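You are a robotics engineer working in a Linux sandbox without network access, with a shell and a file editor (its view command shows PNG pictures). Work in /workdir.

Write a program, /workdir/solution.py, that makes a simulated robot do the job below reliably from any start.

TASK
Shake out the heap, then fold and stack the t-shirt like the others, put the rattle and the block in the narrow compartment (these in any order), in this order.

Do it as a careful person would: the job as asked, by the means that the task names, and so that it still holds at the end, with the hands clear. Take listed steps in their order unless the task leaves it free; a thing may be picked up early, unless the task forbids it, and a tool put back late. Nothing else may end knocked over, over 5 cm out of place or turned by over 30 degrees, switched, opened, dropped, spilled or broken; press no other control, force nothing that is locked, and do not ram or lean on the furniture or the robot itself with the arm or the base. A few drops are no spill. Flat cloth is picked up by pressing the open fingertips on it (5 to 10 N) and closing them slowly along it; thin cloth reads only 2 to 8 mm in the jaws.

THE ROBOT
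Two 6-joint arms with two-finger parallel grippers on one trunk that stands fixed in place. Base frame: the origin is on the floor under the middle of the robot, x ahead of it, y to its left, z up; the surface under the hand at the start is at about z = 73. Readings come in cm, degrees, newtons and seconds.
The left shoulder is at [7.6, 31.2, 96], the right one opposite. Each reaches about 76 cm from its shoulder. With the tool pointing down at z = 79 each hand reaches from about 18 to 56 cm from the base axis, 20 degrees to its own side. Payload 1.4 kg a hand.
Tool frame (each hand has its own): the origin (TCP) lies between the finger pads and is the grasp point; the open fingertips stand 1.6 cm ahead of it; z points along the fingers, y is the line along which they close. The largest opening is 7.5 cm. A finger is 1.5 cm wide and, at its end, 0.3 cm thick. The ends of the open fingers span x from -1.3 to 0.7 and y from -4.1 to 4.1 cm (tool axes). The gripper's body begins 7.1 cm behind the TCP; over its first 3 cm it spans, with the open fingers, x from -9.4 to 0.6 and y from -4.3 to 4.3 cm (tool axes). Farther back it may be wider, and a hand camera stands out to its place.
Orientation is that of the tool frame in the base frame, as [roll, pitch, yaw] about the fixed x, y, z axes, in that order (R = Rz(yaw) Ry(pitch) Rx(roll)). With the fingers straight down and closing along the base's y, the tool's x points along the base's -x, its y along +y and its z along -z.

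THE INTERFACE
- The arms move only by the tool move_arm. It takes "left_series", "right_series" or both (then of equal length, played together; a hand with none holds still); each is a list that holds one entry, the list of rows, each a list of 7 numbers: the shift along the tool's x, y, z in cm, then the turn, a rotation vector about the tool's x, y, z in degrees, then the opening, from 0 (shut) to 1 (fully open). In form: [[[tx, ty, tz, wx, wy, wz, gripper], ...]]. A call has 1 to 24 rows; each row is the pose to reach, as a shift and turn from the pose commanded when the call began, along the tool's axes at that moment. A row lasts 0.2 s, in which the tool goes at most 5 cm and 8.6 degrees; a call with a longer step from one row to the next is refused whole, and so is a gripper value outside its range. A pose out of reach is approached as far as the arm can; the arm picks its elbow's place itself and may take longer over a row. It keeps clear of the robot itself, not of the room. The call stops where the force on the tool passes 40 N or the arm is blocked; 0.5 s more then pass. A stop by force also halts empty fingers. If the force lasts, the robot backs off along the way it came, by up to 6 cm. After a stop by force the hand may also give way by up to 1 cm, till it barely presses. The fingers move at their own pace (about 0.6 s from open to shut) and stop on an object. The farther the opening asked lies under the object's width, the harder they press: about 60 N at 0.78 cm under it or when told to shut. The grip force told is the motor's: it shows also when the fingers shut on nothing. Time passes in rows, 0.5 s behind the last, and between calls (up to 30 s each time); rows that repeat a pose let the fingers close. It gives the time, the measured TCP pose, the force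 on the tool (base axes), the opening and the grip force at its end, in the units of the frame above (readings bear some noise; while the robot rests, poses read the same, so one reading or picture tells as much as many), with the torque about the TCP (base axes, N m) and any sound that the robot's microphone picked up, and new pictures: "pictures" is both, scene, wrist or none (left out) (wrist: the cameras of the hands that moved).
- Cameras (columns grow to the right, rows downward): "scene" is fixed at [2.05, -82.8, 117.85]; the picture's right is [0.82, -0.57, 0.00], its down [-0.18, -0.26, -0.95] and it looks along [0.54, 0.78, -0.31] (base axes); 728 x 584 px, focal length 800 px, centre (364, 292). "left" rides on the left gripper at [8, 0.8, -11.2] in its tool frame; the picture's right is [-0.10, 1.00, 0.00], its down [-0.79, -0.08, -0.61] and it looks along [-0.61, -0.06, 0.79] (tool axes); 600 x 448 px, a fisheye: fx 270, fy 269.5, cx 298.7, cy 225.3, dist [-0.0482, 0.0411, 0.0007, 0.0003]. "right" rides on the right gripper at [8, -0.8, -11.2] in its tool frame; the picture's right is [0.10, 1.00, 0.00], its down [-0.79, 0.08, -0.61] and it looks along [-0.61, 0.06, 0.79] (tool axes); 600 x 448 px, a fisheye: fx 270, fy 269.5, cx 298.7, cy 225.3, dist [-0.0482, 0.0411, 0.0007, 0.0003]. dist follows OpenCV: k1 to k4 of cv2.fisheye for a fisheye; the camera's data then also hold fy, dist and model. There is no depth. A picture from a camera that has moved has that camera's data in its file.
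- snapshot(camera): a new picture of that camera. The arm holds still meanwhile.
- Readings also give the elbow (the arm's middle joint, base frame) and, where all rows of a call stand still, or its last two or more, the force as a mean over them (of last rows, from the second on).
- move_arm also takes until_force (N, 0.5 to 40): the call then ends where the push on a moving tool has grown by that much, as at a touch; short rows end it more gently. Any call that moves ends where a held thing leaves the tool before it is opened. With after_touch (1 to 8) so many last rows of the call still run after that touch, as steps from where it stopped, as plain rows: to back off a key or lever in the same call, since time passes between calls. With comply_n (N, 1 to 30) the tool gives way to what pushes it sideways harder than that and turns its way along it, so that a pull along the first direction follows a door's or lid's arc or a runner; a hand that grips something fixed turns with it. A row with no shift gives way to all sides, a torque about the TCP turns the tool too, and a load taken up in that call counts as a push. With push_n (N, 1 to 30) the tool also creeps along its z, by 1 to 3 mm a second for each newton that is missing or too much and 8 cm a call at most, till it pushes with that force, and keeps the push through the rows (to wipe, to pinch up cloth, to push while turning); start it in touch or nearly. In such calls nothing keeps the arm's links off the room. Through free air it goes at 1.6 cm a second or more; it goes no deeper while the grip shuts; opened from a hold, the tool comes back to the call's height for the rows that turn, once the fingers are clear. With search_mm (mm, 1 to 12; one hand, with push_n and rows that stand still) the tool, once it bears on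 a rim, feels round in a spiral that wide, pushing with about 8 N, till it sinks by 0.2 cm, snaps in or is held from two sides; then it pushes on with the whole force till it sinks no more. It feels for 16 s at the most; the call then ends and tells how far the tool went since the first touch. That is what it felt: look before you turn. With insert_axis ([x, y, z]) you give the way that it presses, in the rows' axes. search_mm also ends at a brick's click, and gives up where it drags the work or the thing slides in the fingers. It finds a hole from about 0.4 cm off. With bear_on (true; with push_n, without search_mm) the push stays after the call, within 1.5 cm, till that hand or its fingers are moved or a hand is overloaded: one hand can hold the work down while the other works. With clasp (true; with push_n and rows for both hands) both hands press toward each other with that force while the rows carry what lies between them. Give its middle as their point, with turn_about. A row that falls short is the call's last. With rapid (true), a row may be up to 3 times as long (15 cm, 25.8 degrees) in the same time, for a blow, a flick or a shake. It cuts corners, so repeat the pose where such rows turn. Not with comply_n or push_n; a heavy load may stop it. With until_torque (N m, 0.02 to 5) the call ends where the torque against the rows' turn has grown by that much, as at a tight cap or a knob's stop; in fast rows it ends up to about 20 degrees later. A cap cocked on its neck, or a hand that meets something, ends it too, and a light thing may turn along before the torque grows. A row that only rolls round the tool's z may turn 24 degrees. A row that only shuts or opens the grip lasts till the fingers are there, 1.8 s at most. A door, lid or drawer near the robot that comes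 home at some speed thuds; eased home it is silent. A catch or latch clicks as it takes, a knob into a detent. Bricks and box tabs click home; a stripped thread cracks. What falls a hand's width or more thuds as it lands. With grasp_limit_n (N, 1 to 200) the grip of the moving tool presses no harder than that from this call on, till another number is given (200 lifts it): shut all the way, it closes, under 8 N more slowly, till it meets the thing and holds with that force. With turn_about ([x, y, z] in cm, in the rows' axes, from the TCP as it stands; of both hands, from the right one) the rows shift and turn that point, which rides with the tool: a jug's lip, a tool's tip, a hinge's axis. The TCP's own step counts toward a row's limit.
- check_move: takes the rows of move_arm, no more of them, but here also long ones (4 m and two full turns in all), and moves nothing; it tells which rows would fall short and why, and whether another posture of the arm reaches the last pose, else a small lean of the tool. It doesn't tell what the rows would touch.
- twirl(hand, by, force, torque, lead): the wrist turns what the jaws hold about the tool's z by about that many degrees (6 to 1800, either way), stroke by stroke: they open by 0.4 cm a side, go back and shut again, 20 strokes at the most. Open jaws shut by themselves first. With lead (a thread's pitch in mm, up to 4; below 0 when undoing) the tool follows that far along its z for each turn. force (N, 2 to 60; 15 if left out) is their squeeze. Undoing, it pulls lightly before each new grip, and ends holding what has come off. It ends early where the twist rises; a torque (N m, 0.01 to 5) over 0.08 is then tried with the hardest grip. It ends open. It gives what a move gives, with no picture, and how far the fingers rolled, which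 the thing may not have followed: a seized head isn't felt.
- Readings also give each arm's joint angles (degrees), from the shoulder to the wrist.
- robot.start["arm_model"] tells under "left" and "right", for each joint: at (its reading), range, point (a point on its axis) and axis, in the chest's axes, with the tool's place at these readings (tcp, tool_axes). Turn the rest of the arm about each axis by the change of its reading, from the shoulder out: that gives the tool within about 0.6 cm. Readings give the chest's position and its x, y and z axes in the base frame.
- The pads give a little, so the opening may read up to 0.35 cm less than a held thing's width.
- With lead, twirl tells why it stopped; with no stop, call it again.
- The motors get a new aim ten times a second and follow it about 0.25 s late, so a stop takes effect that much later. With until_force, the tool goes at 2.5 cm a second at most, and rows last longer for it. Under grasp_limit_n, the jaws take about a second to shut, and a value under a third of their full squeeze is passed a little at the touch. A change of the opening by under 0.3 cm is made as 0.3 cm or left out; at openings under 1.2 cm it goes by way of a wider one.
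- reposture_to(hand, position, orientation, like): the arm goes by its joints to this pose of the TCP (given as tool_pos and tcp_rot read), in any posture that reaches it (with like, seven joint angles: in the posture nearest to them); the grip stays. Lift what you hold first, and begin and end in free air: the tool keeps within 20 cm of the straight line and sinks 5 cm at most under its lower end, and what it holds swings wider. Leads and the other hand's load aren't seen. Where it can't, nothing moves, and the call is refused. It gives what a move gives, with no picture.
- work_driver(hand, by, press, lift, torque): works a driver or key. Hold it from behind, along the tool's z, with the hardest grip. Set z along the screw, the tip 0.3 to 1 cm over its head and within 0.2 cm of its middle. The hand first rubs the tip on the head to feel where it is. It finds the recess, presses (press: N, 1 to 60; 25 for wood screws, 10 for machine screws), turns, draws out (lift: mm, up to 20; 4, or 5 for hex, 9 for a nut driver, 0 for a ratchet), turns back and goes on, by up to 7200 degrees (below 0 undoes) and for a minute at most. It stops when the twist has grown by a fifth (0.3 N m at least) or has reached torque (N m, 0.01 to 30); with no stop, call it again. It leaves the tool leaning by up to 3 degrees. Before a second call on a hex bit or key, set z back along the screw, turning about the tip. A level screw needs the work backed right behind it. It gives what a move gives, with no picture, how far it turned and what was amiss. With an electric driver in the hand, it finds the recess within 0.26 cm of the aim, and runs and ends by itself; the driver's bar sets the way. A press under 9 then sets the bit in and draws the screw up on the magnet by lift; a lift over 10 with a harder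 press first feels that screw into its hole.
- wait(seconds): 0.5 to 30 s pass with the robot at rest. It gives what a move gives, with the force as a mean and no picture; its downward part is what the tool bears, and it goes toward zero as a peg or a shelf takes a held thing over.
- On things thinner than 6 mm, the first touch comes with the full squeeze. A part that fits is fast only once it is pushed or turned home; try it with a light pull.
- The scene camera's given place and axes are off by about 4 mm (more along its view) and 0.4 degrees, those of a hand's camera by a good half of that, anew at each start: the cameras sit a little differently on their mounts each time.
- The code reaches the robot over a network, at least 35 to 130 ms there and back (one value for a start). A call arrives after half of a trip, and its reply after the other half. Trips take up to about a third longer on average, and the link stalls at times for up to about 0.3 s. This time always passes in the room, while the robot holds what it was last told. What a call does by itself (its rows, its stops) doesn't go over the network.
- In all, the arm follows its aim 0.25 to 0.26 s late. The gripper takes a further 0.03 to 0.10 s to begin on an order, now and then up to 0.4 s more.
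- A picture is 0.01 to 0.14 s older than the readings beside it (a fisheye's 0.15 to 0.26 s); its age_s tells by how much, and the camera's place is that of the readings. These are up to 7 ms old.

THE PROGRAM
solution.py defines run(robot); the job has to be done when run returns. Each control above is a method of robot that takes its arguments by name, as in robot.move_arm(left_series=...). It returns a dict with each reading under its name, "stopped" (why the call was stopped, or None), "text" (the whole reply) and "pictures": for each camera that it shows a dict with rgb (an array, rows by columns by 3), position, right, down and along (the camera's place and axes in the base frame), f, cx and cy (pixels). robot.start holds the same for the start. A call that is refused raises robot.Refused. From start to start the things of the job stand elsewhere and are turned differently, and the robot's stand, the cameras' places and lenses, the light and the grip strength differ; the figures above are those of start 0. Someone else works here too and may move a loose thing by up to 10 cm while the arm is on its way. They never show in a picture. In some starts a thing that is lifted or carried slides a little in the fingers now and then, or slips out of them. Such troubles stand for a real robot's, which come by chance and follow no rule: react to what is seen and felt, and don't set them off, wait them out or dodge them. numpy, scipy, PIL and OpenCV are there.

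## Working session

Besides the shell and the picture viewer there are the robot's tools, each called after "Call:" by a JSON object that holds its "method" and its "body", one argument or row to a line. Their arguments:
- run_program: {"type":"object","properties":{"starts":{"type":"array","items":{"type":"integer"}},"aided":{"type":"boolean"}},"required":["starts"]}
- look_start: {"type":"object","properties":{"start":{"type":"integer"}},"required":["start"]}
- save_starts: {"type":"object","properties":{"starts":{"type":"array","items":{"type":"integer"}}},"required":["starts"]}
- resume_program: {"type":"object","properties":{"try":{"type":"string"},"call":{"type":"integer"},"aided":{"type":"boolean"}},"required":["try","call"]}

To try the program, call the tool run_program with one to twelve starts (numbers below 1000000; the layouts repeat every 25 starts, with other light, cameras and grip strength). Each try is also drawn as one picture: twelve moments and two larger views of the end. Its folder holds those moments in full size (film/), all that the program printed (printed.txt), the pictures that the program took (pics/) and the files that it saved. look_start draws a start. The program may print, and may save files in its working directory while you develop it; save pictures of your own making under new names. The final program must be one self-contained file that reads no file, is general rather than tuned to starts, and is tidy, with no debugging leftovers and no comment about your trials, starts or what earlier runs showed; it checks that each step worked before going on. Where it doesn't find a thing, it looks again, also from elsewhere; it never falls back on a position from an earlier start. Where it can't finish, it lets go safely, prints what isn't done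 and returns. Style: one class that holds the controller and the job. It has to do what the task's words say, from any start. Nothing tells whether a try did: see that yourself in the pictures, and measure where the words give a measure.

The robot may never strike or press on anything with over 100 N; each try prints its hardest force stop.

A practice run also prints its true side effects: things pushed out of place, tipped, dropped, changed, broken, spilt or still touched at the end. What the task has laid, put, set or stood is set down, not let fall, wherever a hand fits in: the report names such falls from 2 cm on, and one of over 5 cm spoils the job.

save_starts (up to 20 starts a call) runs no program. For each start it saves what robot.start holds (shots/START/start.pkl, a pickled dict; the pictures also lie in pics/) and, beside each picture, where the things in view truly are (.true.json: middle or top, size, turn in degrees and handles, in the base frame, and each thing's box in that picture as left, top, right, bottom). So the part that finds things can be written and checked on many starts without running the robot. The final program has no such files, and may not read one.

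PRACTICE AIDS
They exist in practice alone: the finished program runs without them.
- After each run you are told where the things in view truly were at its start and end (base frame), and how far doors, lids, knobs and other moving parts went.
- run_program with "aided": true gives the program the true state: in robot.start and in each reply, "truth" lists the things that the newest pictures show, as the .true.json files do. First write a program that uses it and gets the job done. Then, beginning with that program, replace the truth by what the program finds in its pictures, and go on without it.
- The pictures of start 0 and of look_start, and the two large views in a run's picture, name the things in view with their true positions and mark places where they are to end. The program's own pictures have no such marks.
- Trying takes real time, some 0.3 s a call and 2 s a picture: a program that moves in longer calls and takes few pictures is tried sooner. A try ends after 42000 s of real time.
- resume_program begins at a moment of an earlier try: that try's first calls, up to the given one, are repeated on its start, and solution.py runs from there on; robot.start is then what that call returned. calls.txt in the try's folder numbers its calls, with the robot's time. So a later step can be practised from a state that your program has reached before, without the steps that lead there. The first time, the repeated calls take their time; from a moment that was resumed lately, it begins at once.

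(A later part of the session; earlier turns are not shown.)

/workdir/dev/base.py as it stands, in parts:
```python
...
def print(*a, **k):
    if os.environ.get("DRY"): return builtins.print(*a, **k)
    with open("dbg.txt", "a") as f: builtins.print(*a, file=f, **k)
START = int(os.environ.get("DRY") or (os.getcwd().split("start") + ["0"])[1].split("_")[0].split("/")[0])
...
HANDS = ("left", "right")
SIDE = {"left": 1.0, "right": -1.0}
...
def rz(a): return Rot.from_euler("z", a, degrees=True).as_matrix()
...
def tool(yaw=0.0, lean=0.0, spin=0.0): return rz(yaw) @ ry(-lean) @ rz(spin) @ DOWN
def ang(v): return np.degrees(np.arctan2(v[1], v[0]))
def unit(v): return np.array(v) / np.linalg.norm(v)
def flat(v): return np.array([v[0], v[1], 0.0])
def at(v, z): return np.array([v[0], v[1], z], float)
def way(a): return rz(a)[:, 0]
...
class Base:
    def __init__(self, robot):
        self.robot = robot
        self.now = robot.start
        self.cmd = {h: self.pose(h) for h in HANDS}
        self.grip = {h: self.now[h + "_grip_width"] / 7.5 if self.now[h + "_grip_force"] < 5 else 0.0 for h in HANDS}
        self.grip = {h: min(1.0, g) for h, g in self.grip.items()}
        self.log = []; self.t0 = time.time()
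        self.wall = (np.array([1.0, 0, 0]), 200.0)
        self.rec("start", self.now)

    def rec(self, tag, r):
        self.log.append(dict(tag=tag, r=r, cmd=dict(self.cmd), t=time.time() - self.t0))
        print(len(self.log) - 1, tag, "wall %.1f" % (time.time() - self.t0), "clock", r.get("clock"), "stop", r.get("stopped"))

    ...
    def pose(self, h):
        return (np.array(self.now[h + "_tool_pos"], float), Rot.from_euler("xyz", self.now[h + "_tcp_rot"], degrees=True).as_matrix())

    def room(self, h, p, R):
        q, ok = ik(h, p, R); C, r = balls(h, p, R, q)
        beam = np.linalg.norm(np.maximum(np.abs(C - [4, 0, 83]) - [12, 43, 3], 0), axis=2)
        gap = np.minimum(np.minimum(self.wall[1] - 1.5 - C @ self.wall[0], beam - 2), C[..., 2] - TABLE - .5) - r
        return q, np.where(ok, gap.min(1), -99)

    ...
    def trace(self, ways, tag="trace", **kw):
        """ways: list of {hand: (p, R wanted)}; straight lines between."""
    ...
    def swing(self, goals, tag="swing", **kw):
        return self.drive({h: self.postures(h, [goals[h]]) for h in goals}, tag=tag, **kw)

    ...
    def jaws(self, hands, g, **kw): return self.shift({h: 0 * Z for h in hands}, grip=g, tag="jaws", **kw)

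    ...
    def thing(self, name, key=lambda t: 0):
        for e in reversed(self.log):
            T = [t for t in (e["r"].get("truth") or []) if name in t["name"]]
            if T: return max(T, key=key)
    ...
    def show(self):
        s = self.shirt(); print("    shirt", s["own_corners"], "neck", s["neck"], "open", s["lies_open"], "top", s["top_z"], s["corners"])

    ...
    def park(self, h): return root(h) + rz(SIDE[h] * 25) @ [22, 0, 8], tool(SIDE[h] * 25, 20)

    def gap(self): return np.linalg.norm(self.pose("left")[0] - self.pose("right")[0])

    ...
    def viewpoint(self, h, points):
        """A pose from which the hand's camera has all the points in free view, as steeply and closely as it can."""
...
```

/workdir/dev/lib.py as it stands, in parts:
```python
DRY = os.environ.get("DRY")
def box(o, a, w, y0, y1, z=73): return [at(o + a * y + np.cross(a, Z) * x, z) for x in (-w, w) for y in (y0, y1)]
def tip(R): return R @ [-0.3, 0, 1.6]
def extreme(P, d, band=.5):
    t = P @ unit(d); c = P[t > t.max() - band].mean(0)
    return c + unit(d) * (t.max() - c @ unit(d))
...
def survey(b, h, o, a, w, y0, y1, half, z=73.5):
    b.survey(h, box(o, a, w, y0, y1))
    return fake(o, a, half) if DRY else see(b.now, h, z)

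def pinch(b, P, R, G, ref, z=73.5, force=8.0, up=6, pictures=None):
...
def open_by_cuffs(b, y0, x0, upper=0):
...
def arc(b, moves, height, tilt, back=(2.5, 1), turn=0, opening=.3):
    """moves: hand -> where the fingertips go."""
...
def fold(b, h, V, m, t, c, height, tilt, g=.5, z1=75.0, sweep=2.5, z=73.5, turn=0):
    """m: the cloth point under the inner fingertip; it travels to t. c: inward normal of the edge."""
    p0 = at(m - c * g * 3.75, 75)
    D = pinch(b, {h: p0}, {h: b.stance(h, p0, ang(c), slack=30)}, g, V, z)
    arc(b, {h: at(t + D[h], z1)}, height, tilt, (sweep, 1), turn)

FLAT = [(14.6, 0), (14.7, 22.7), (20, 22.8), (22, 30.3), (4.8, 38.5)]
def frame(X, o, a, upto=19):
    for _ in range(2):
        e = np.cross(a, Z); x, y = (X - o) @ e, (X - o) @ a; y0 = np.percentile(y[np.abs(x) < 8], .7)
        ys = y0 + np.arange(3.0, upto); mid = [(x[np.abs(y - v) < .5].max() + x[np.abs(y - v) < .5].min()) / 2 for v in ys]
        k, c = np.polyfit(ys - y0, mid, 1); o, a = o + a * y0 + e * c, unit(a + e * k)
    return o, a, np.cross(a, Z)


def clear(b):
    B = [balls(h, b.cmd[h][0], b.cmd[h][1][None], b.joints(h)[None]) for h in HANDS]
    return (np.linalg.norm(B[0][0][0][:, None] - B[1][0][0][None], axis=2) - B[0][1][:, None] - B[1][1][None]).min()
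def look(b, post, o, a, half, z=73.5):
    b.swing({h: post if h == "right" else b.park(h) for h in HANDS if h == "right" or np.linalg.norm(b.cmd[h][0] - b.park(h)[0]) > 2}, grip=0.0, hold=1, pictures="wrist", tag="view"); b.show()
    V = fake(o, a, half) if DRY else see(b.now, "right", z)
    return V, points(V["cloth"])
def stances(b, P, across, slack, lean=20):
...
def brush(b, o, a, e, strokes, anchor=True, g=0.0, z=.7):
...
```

View /tmp/v.png

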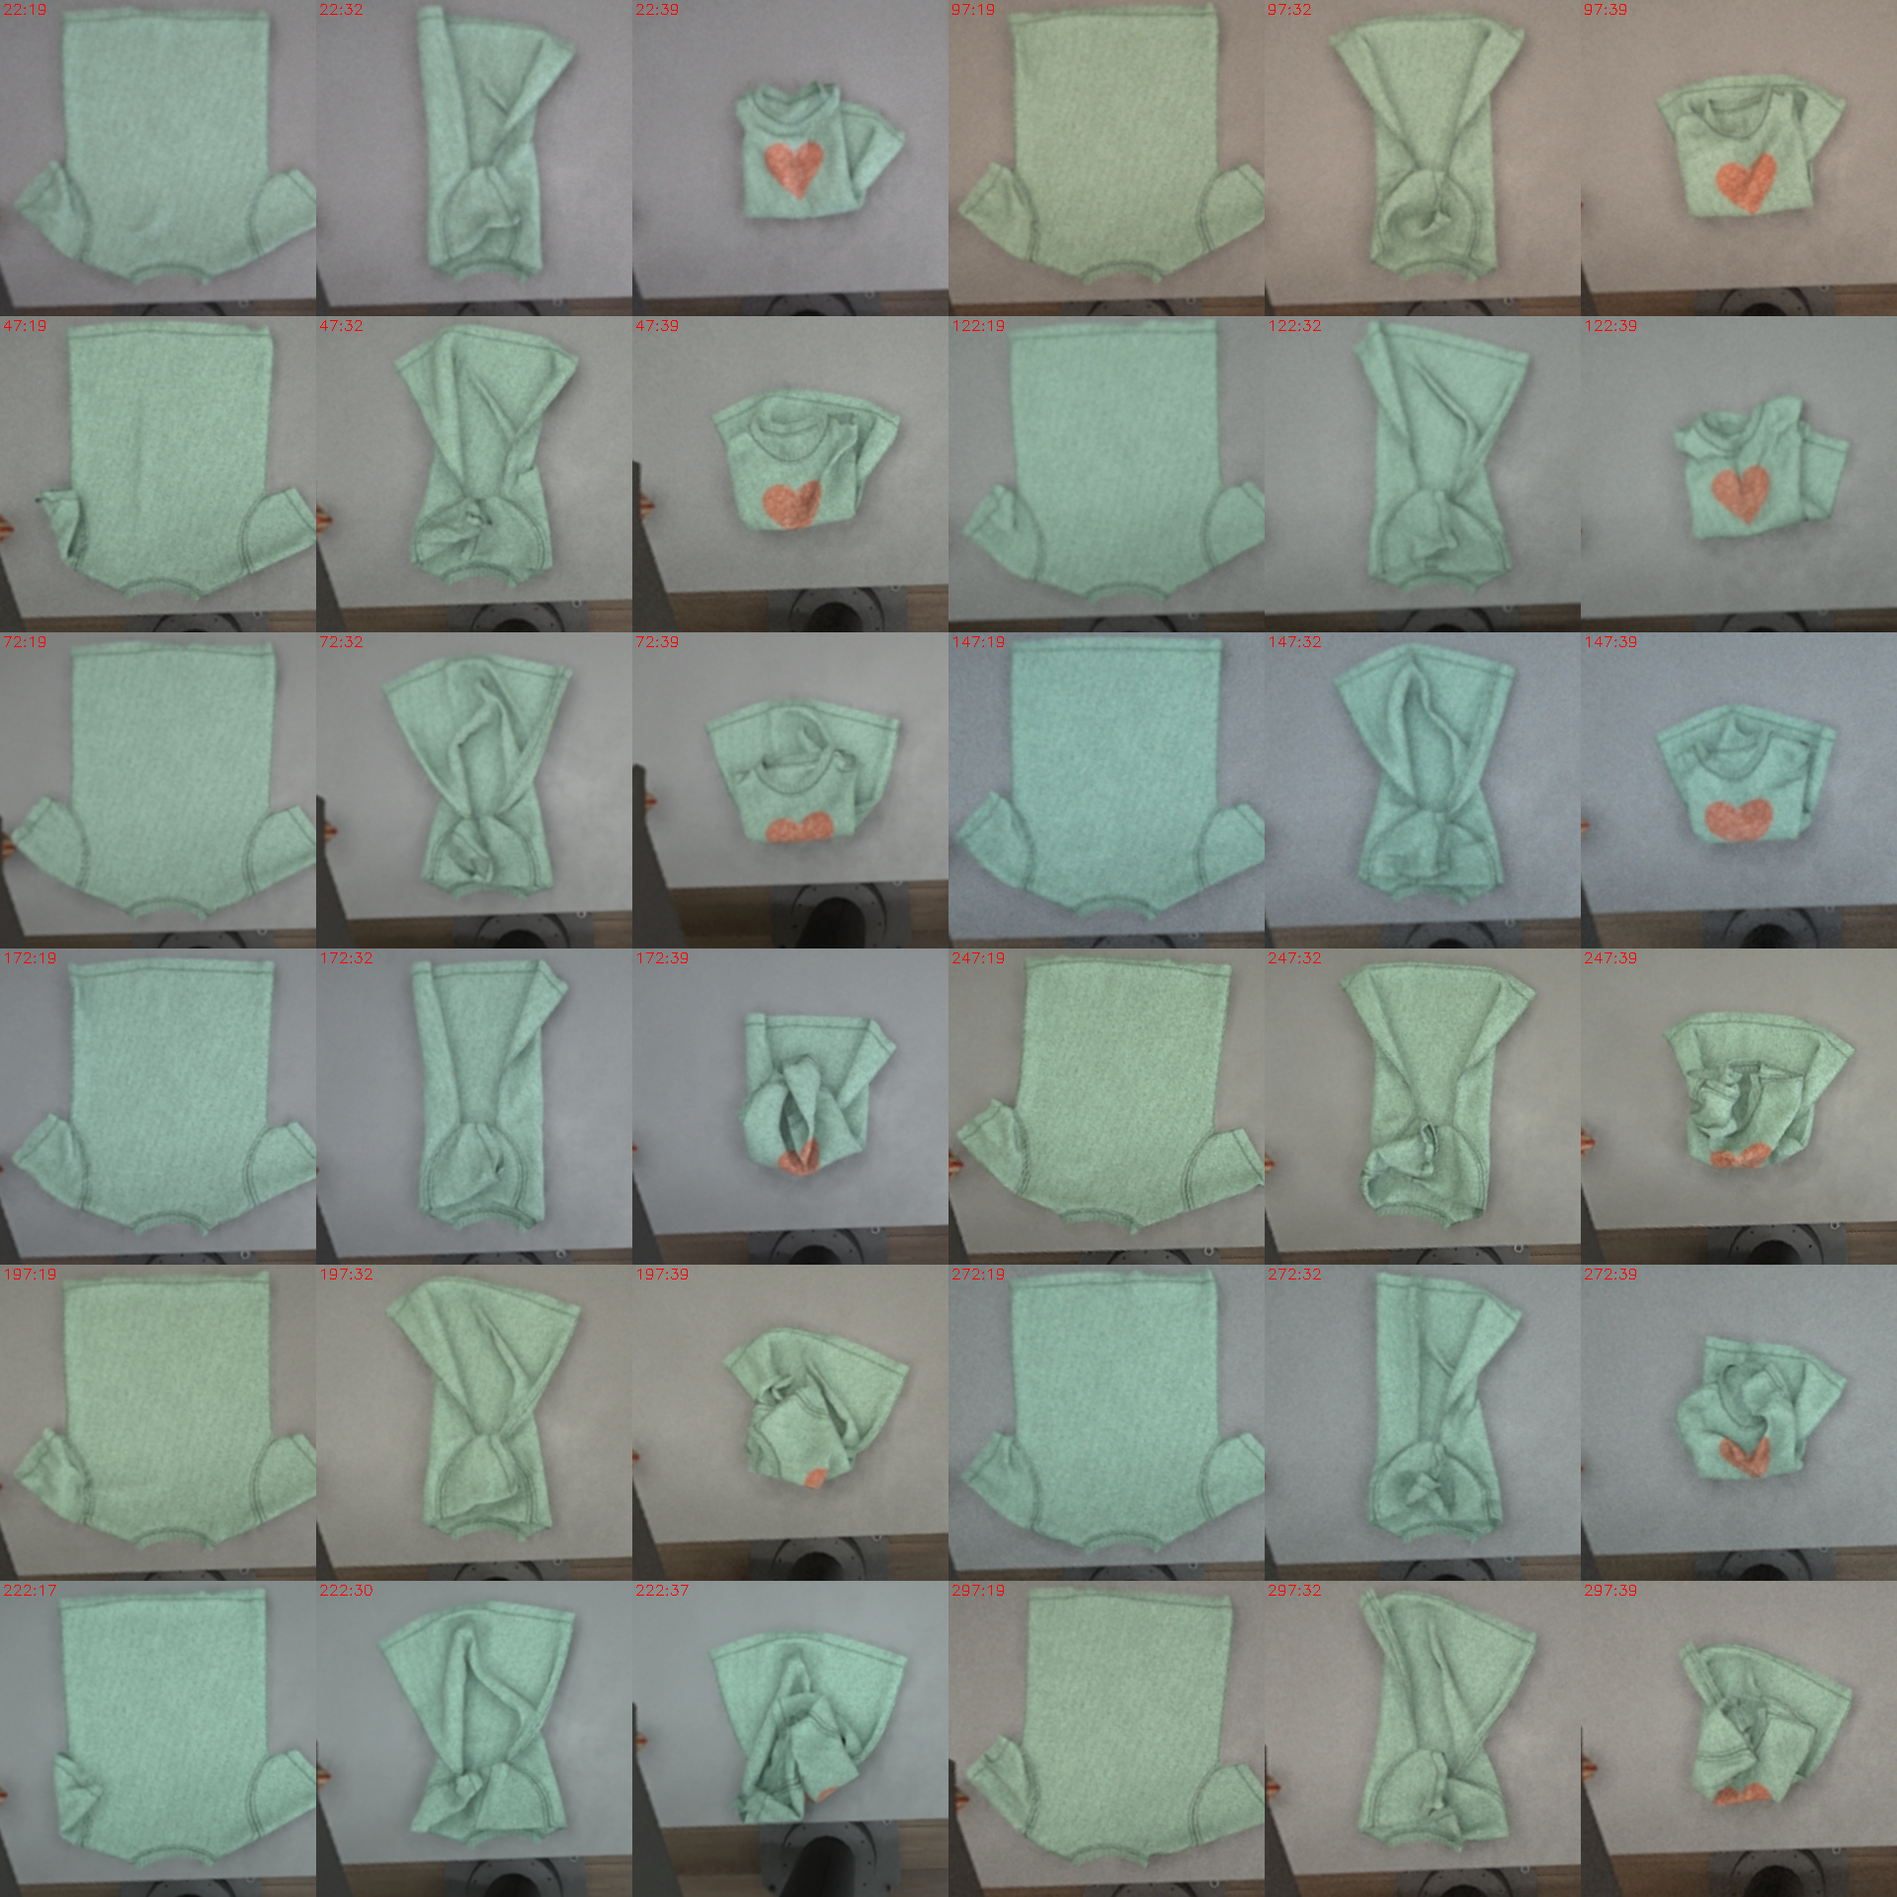

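```bash
cd /workdir/dev; cat pick.py; grep -E "^[0-9]+ " ../runs/016_start247/dbg.txt | tail -11 | cut -c1-40; python pick.py 016 4 247:56:r 247:57:r 247:59:s 247:60:s 247:60:r 22:58:s 147:44:s 147:45:s
```

```text
"""pick.py RUN cols start:idx:cam ..."""
import sys,glob,cv2,numpy as np,pickle
cols=int(sys.argv[2]);W=min(728,1920//cols);H=int(W*.77);ims=[];C={}
for a in sys.argv[3:]:
    s,i,c=a.split(':')[:3]
    if s not in C: C={s:pickle.load(open(glob.glob(f'/workdir/runs/{sys.argv[1]}_start{s}')[0]+'/log.pkl','rb'))}
    try: im=C[s][int(i)]['r']['pictures'][dict(l='left',r='right',s='scene')[c]]['rgb']
    except Exception: im=np.zeros((10,10,3),np.uint8)
    if c!='s' and a.count(':')==2: im=im[:310,100:500] if len(im)>10 else im
    im=cv2.resize(im,(W,H),interpolation=cv2.INTER_AREA if im.shape[1]>W else cv2.INTER_CUBIC);cv2.putText(im,a,(4,16),0,.55,(255,0,0),2);ims.append(im)
while len(ims)%cols: ims.append(0*ims[0])
cv2.imwrite('/tmp/v.png',np.vstack([np.hstack(ims[i:i+cols]) for i in range(0,len(ims),cols)])[...,::-1])
54 view wall 1085.2 clock 137.4 stop Non
55 above wall 1092.2 clock 142.9 stop No
56 above wall 1094.8 clock 144.1 stop No
57 down wall 1108.3 clock 146.3 stop Non
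58 jaws wall 1183.9 clock 151.9 stop Non
59 trace wall 1220.8 clock 154.5 stop No
60 trace wall 1269.8 clock 158.5 stop No
61 trace wall 1308.1 clock 161.4 stop No
62 jaws wall 1321.1 clock 162.4 stop Non
63 trace wall 1338.3 clock 164.2 stop No
64 view wall 1351.7 clock 169.6 stop Non
```

```bash
cd /workdir/dev; python pick.py 016 4 247:57:r 247:58:r 247:60:s 247:61:s 22:59:s 22:60:s 147:45:s 147:46:s
```

```text
(no output)
```

View /tmp/v.png

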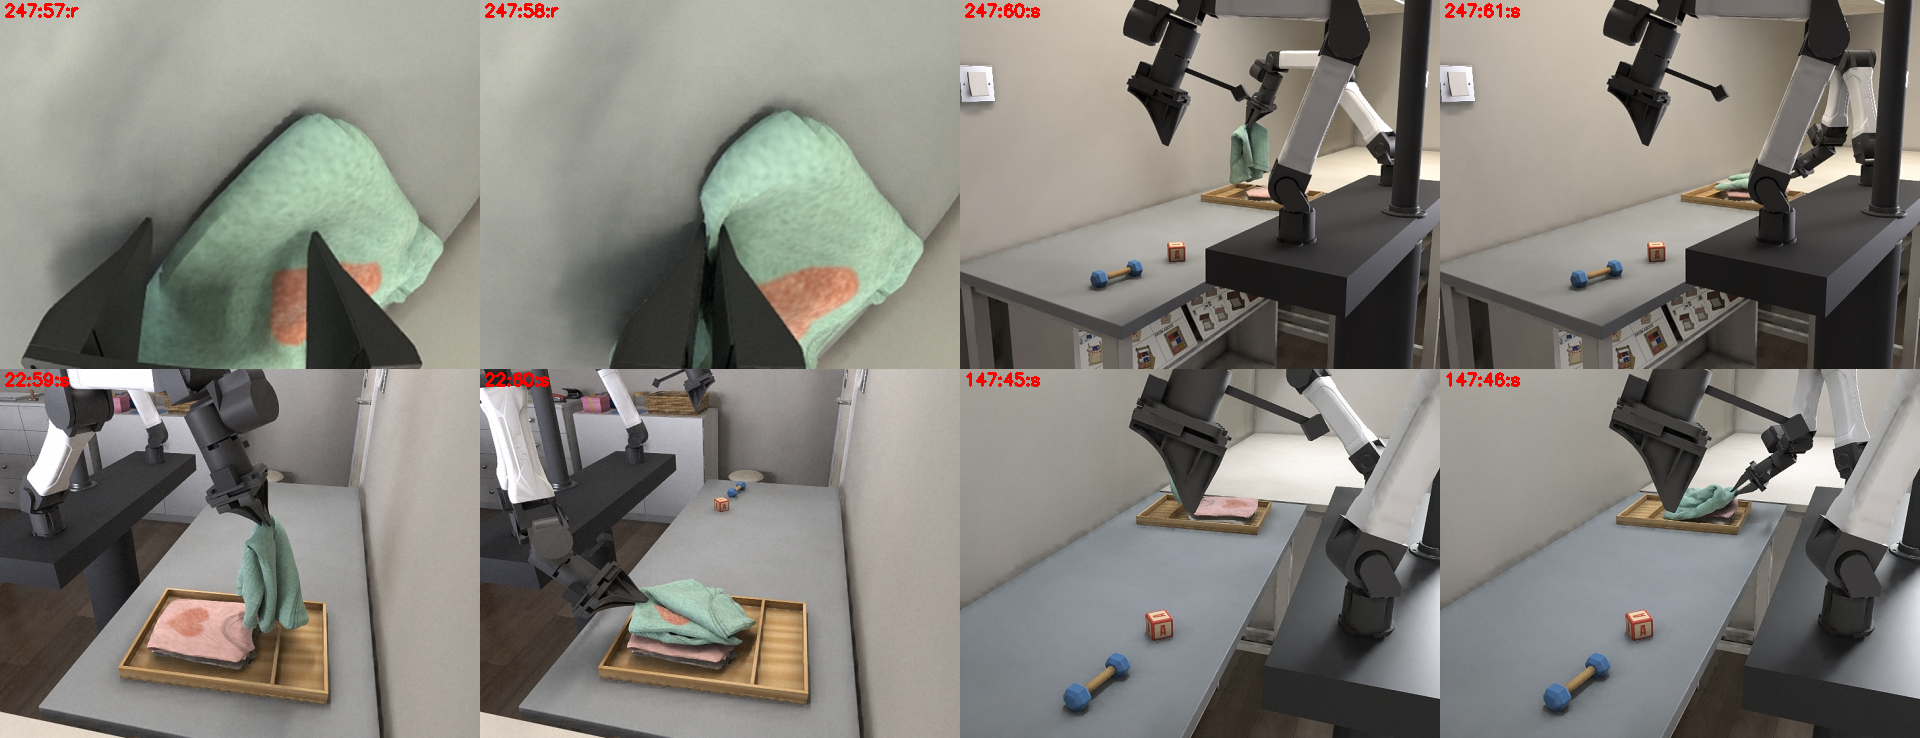

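```bash
cd /workdir/dev; python - <<'E'
s=open('base.py').read()
s=s.replace("        return q, np.where(ok, gap.min(1), -99)","""        for c, A, half in self.boxes: gap = np.minimum(gap, np.linalg.norm(np.maximum(np.abs((C - c) @ A) - half, 0), axis=2) - r)
        return q, np.where(ok, gap.min(1), -99)""").replace("        self.rec(\"start\", self.now)","        self.boxes = []\n        self.rec(\"start\", self.now)")
open('base.py','w').write(s)
E
cat > e13.py <<'E'

def slide(b, c, f, d):
    p = c + f * 9.5 + np.cross(Z, f) * 12.1; R = tool(ang(f), 8); G = lambda p, z: dict(right=(at(p, z) - tip(R), R))
    b.swing({**G(p, 82), "left": b.park("left")}, grip=.36)
    b.trace([G(p, 77), G(p, 74.2)], step=1.5); b.jaws(["right"], 0, pictures="wrist"); b.boxes = []
    b.trace([G(p + d, 74.2)], step=2); b.jaws(["right"], .3); b.trace([G(p + d, 82)])
    b.boxes = [(at(c + d + 5 * f, 73), rz(ang(f)), np.array([17.5, 12.7, 5.5]))]

def job(b):
    k = START // 25; kind = (1, 2, 1, 2, 1, 2, 1, 2, 1, 2, 3, 3)[k]
    pile = b.thing("compartment"); f = way(pile["yaw"] + 90); c = flat(pile["top"]) - 17.8 * f
    b.boxes = [(at(c + 5 * f, 73), rz(ang(f)), np.array([17.5, 12.7, 5.5]))]
    y0, x0 = -6, 45; b.wall = (way(0), 77)
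    open_by_cuffs(b, y0, x0, 1)
    o, a = flat([x0 + 21, y0]), way(180)
    post = b.viewpoint("right", box(o, a, 20, 0, 39))
    view = lambda half, z=73.5: look(b, post, o, a, half, z)
    V, X = view([(14.5, 0), (14.5, 14), (22, 17), (22, 24)]); o, a, e = frame(X, o, a, 10)
    brush(b, o, a, e, [[(-2.8, 10), (-5, 39)], [(-2, 15), (23, 35)]], z=1.05)
    V, X = view(FLAT); o, a, e = frame(X, o, a); print("frame", o, ang(a), ((X - o) @ a).max())
    for h in ("right", "left"):
        s = SIDE[h]; n = unit(s * e * .97 - a * .26); S = X[np.abs((X - o) @ a - 27) < 2]
        m = extreme(S, n, 2) - n * 2.6; x, y = s * (m - o) @ e, (m - o) @ a; print("    sleeve", x, y)
        fold(b, h, V, m, o + e * s * (19.3 - x) + a * (y - .7), -n, .7 * (x - 8), 50, z1=75.2 + .6 * (h == "left"))
    STRIP = [(10.5, 0), (9, 36.5), (4.8, 38.5)]; V, X = view(STRIP, 74)
    for n in range(2 if DRY else 4):
        x, y = (X - o) @ e, (X - o) @ a; y = y - y.min()
        out = {h: np.percentile(SIDE[h] * x[y < 6], 99.5) for h in HANDS}; h = max(out, key=out.get); s = SIDE[h]; print("    hem", out)
        if out[h] < 9.2: break
        g = .7; yy = (3, 6)[k // 2 % 2]; edge = extreme(X[np.abs(y - yy) < .7], s * e); x1 = s * (edge - o) @ e; m = edge - s * e * 3.2
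        fold(b, h, V, m, o + a * ((m - o) @ a - .5) + e * s * (4, 5, 6)[k // 4], -s * e, 3.5, 45, g=g, z1=74.6, sweep=1.5, z=74)
        V, X = view(STRIP, 74)
    y = (X - o) @ a; n = X[y > y.max() - 8].mean(0); m = X[y < y.min() + 8].mean(0); a = unit(n - m); e = np.cross(a, Z)
    m, n = m + a * ((X - m) @ a).min(), n + a * ((X - n) @ a).max(); o = m; x, y = (X - n) @ e, (X - n) @ a
    d = flat([-7, 11]); side = np.cross(Z, f); far = dict(left=tool(-60, 60), right=tool(50, 30))
    if kind == 3: slide(b, c, f, d)
    w = np.ptp(x[np.abs(y + 5) < .5]) / 2 - 2
    P = {h: n + e * SIDE[h] * w + a * (y[np.abs(x - SIDE[h] * w) < .5].max() - 1.4) for h in HANDS}
    R = stances(b, P, dict(left=ang(a), right=ang(a)), dict(left=30, right=30), 36)
    D = pinch(b, P, R, .65, V, 74, pictures="wrist")
    def both(p, side, w, z, R): return {h: (at(p + side * SIDE[h] * w, z) - tip(R[h]), R[h]) for h in HANDS}
    def spread(): return np.linalg.norm(sum(SIDE[h] * (b.pose(h)[0] + tip(b.pose(h)[1])) for h in HANDS)) / 2
    if kind == 3:
        w = spread(); G = lambda x, z: both(c + d + f * x, side, w, z, far)
        b.trace([both(n - a * 12, e, w, 88, R), both(n - a * 22, e, w, 112, far), G(10, 115), G(8, 108), G(-4, 100), G(-11, 93), G(-7, 92), G(0, 88), G(4, 83), G(5.5, 80)], step=3, pictures="both"); out = f
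    else:
        arc(b, {h: at(m + a * 3.3 + e * SIDE[h] * (w + .2) + D[h], 75.3) for h in HANDS}, 14, 0, (4, .5), opening=.4)
        slide(b, c, f, d)
        V, X = view([(9, -1), (8.5, 18)], 74.5); a, e = -a, -e
        y = X @ a; n = X[y > y.max() - 7].mean(0); m = X[y < y.min() + 7].mean(0); a = unit(n - m); e = np.cross(Z, a)
        m, n = m + a * ((X - m) @ a).min(), n + a * ((X - n) @ a).max(); L = np.linalg.norm(n - m); print("    bundle", L, np.ptp(X @ e))
        if kind == 1:
            w = np.ptp((X @ e)[np.abs((X - m) @ a - 3) < .5]) / 2 - 2.3
            P = {h: m + e * SIDE[h] * w + a * 1.2 for h in HANDS}; g = .9; r = L - 4.6
            R = stances(b, P, dict(left=ang(a), right=ang(a)), dict(left=30, right=30), 30)
        else:
            P = {h: extreme(X, a + e * SIDE[h], 1.5) - unit(a + e * SIDE[h]) * 1.9 for h in HANDS}; g = 1.0; r = L - 5.5
            R = stances(b, P, {h: ang(a + e * SIDE[h]) for h in HANDS}, dict(left=30, right=30), 30)
        pinch(b, P, R, g, V, 74.5, up=8, pictures="wrist"); w = spread() - (0 if kind == 1 else 1.2); p = (P["left"] + P["right"]) / 2; s = 1 if kind == 1 else -1
        G = lambda x, z: both(c + d + f * x, side, w, z, far); print("    spread", w, clear(b))
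        b.trace([both(p + a * s * r * (1 - np.cos(t)) * .8, e, w, 73.5 + r * np.sin(t), R) for t in np.radians([25, 55, 90])] + [both(p + a * s * r * .5, e, w, 83 + r, R), G(s * (L / 2 + 2), 82 + r)], step=3, hold=2, pictures="scene"); b.show(); print("    clear", clear(b))
        b.trace([G(s * (L / 2 - r * np.cos(t) + 2 * np.sin(t) ** 2), 79 + r * np.sin(t) * .93) for t in np.radians([85, 70, 50, 30, 15, 0])], step=2.5, pictures="both"); b.show(); out = -s * f; print("    clear", clear(b))
    b.jaws(HANDS, .45)
    b.trace([{h: (b.cmd[h][0] + out * x + z * Z + side * SIDE[h] * x * .5, b.cmd[h][1]) for h in HANDS} for x, z in ((2.5, 1), (5, 3), (5, 10))], step=3)
    c1 = c + d; b.survey("right", box(c1, f, 15, -15, 15, 78), "both")
    slide(b, c1, f, -d); b.survey("right", box(c, f, 15, -15, 15, 78), "both")
E
cat base.py vis.py lib.py e13.py > ../solution.py; for s in 22 47 272; do echo == $s $(python dry.py $s | grep -E "IK|Error|clear|line|spread" | cut -c1-60 | sed 's/\(\.[0-9]\)[0-9]*/\1/g'); done
```

```text
== 22 clear 3.7 clear 4.9 clear 5.1 spread 6.3 4.8 clear 10.9 clear 9.1
== 47 clear 3.7 clear 4.9 clear 5.1 spread 6.5 5.0 clear 9.6 clear 9.6
== 272 clear 3.7 clear 4.9 clear 5.1
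```

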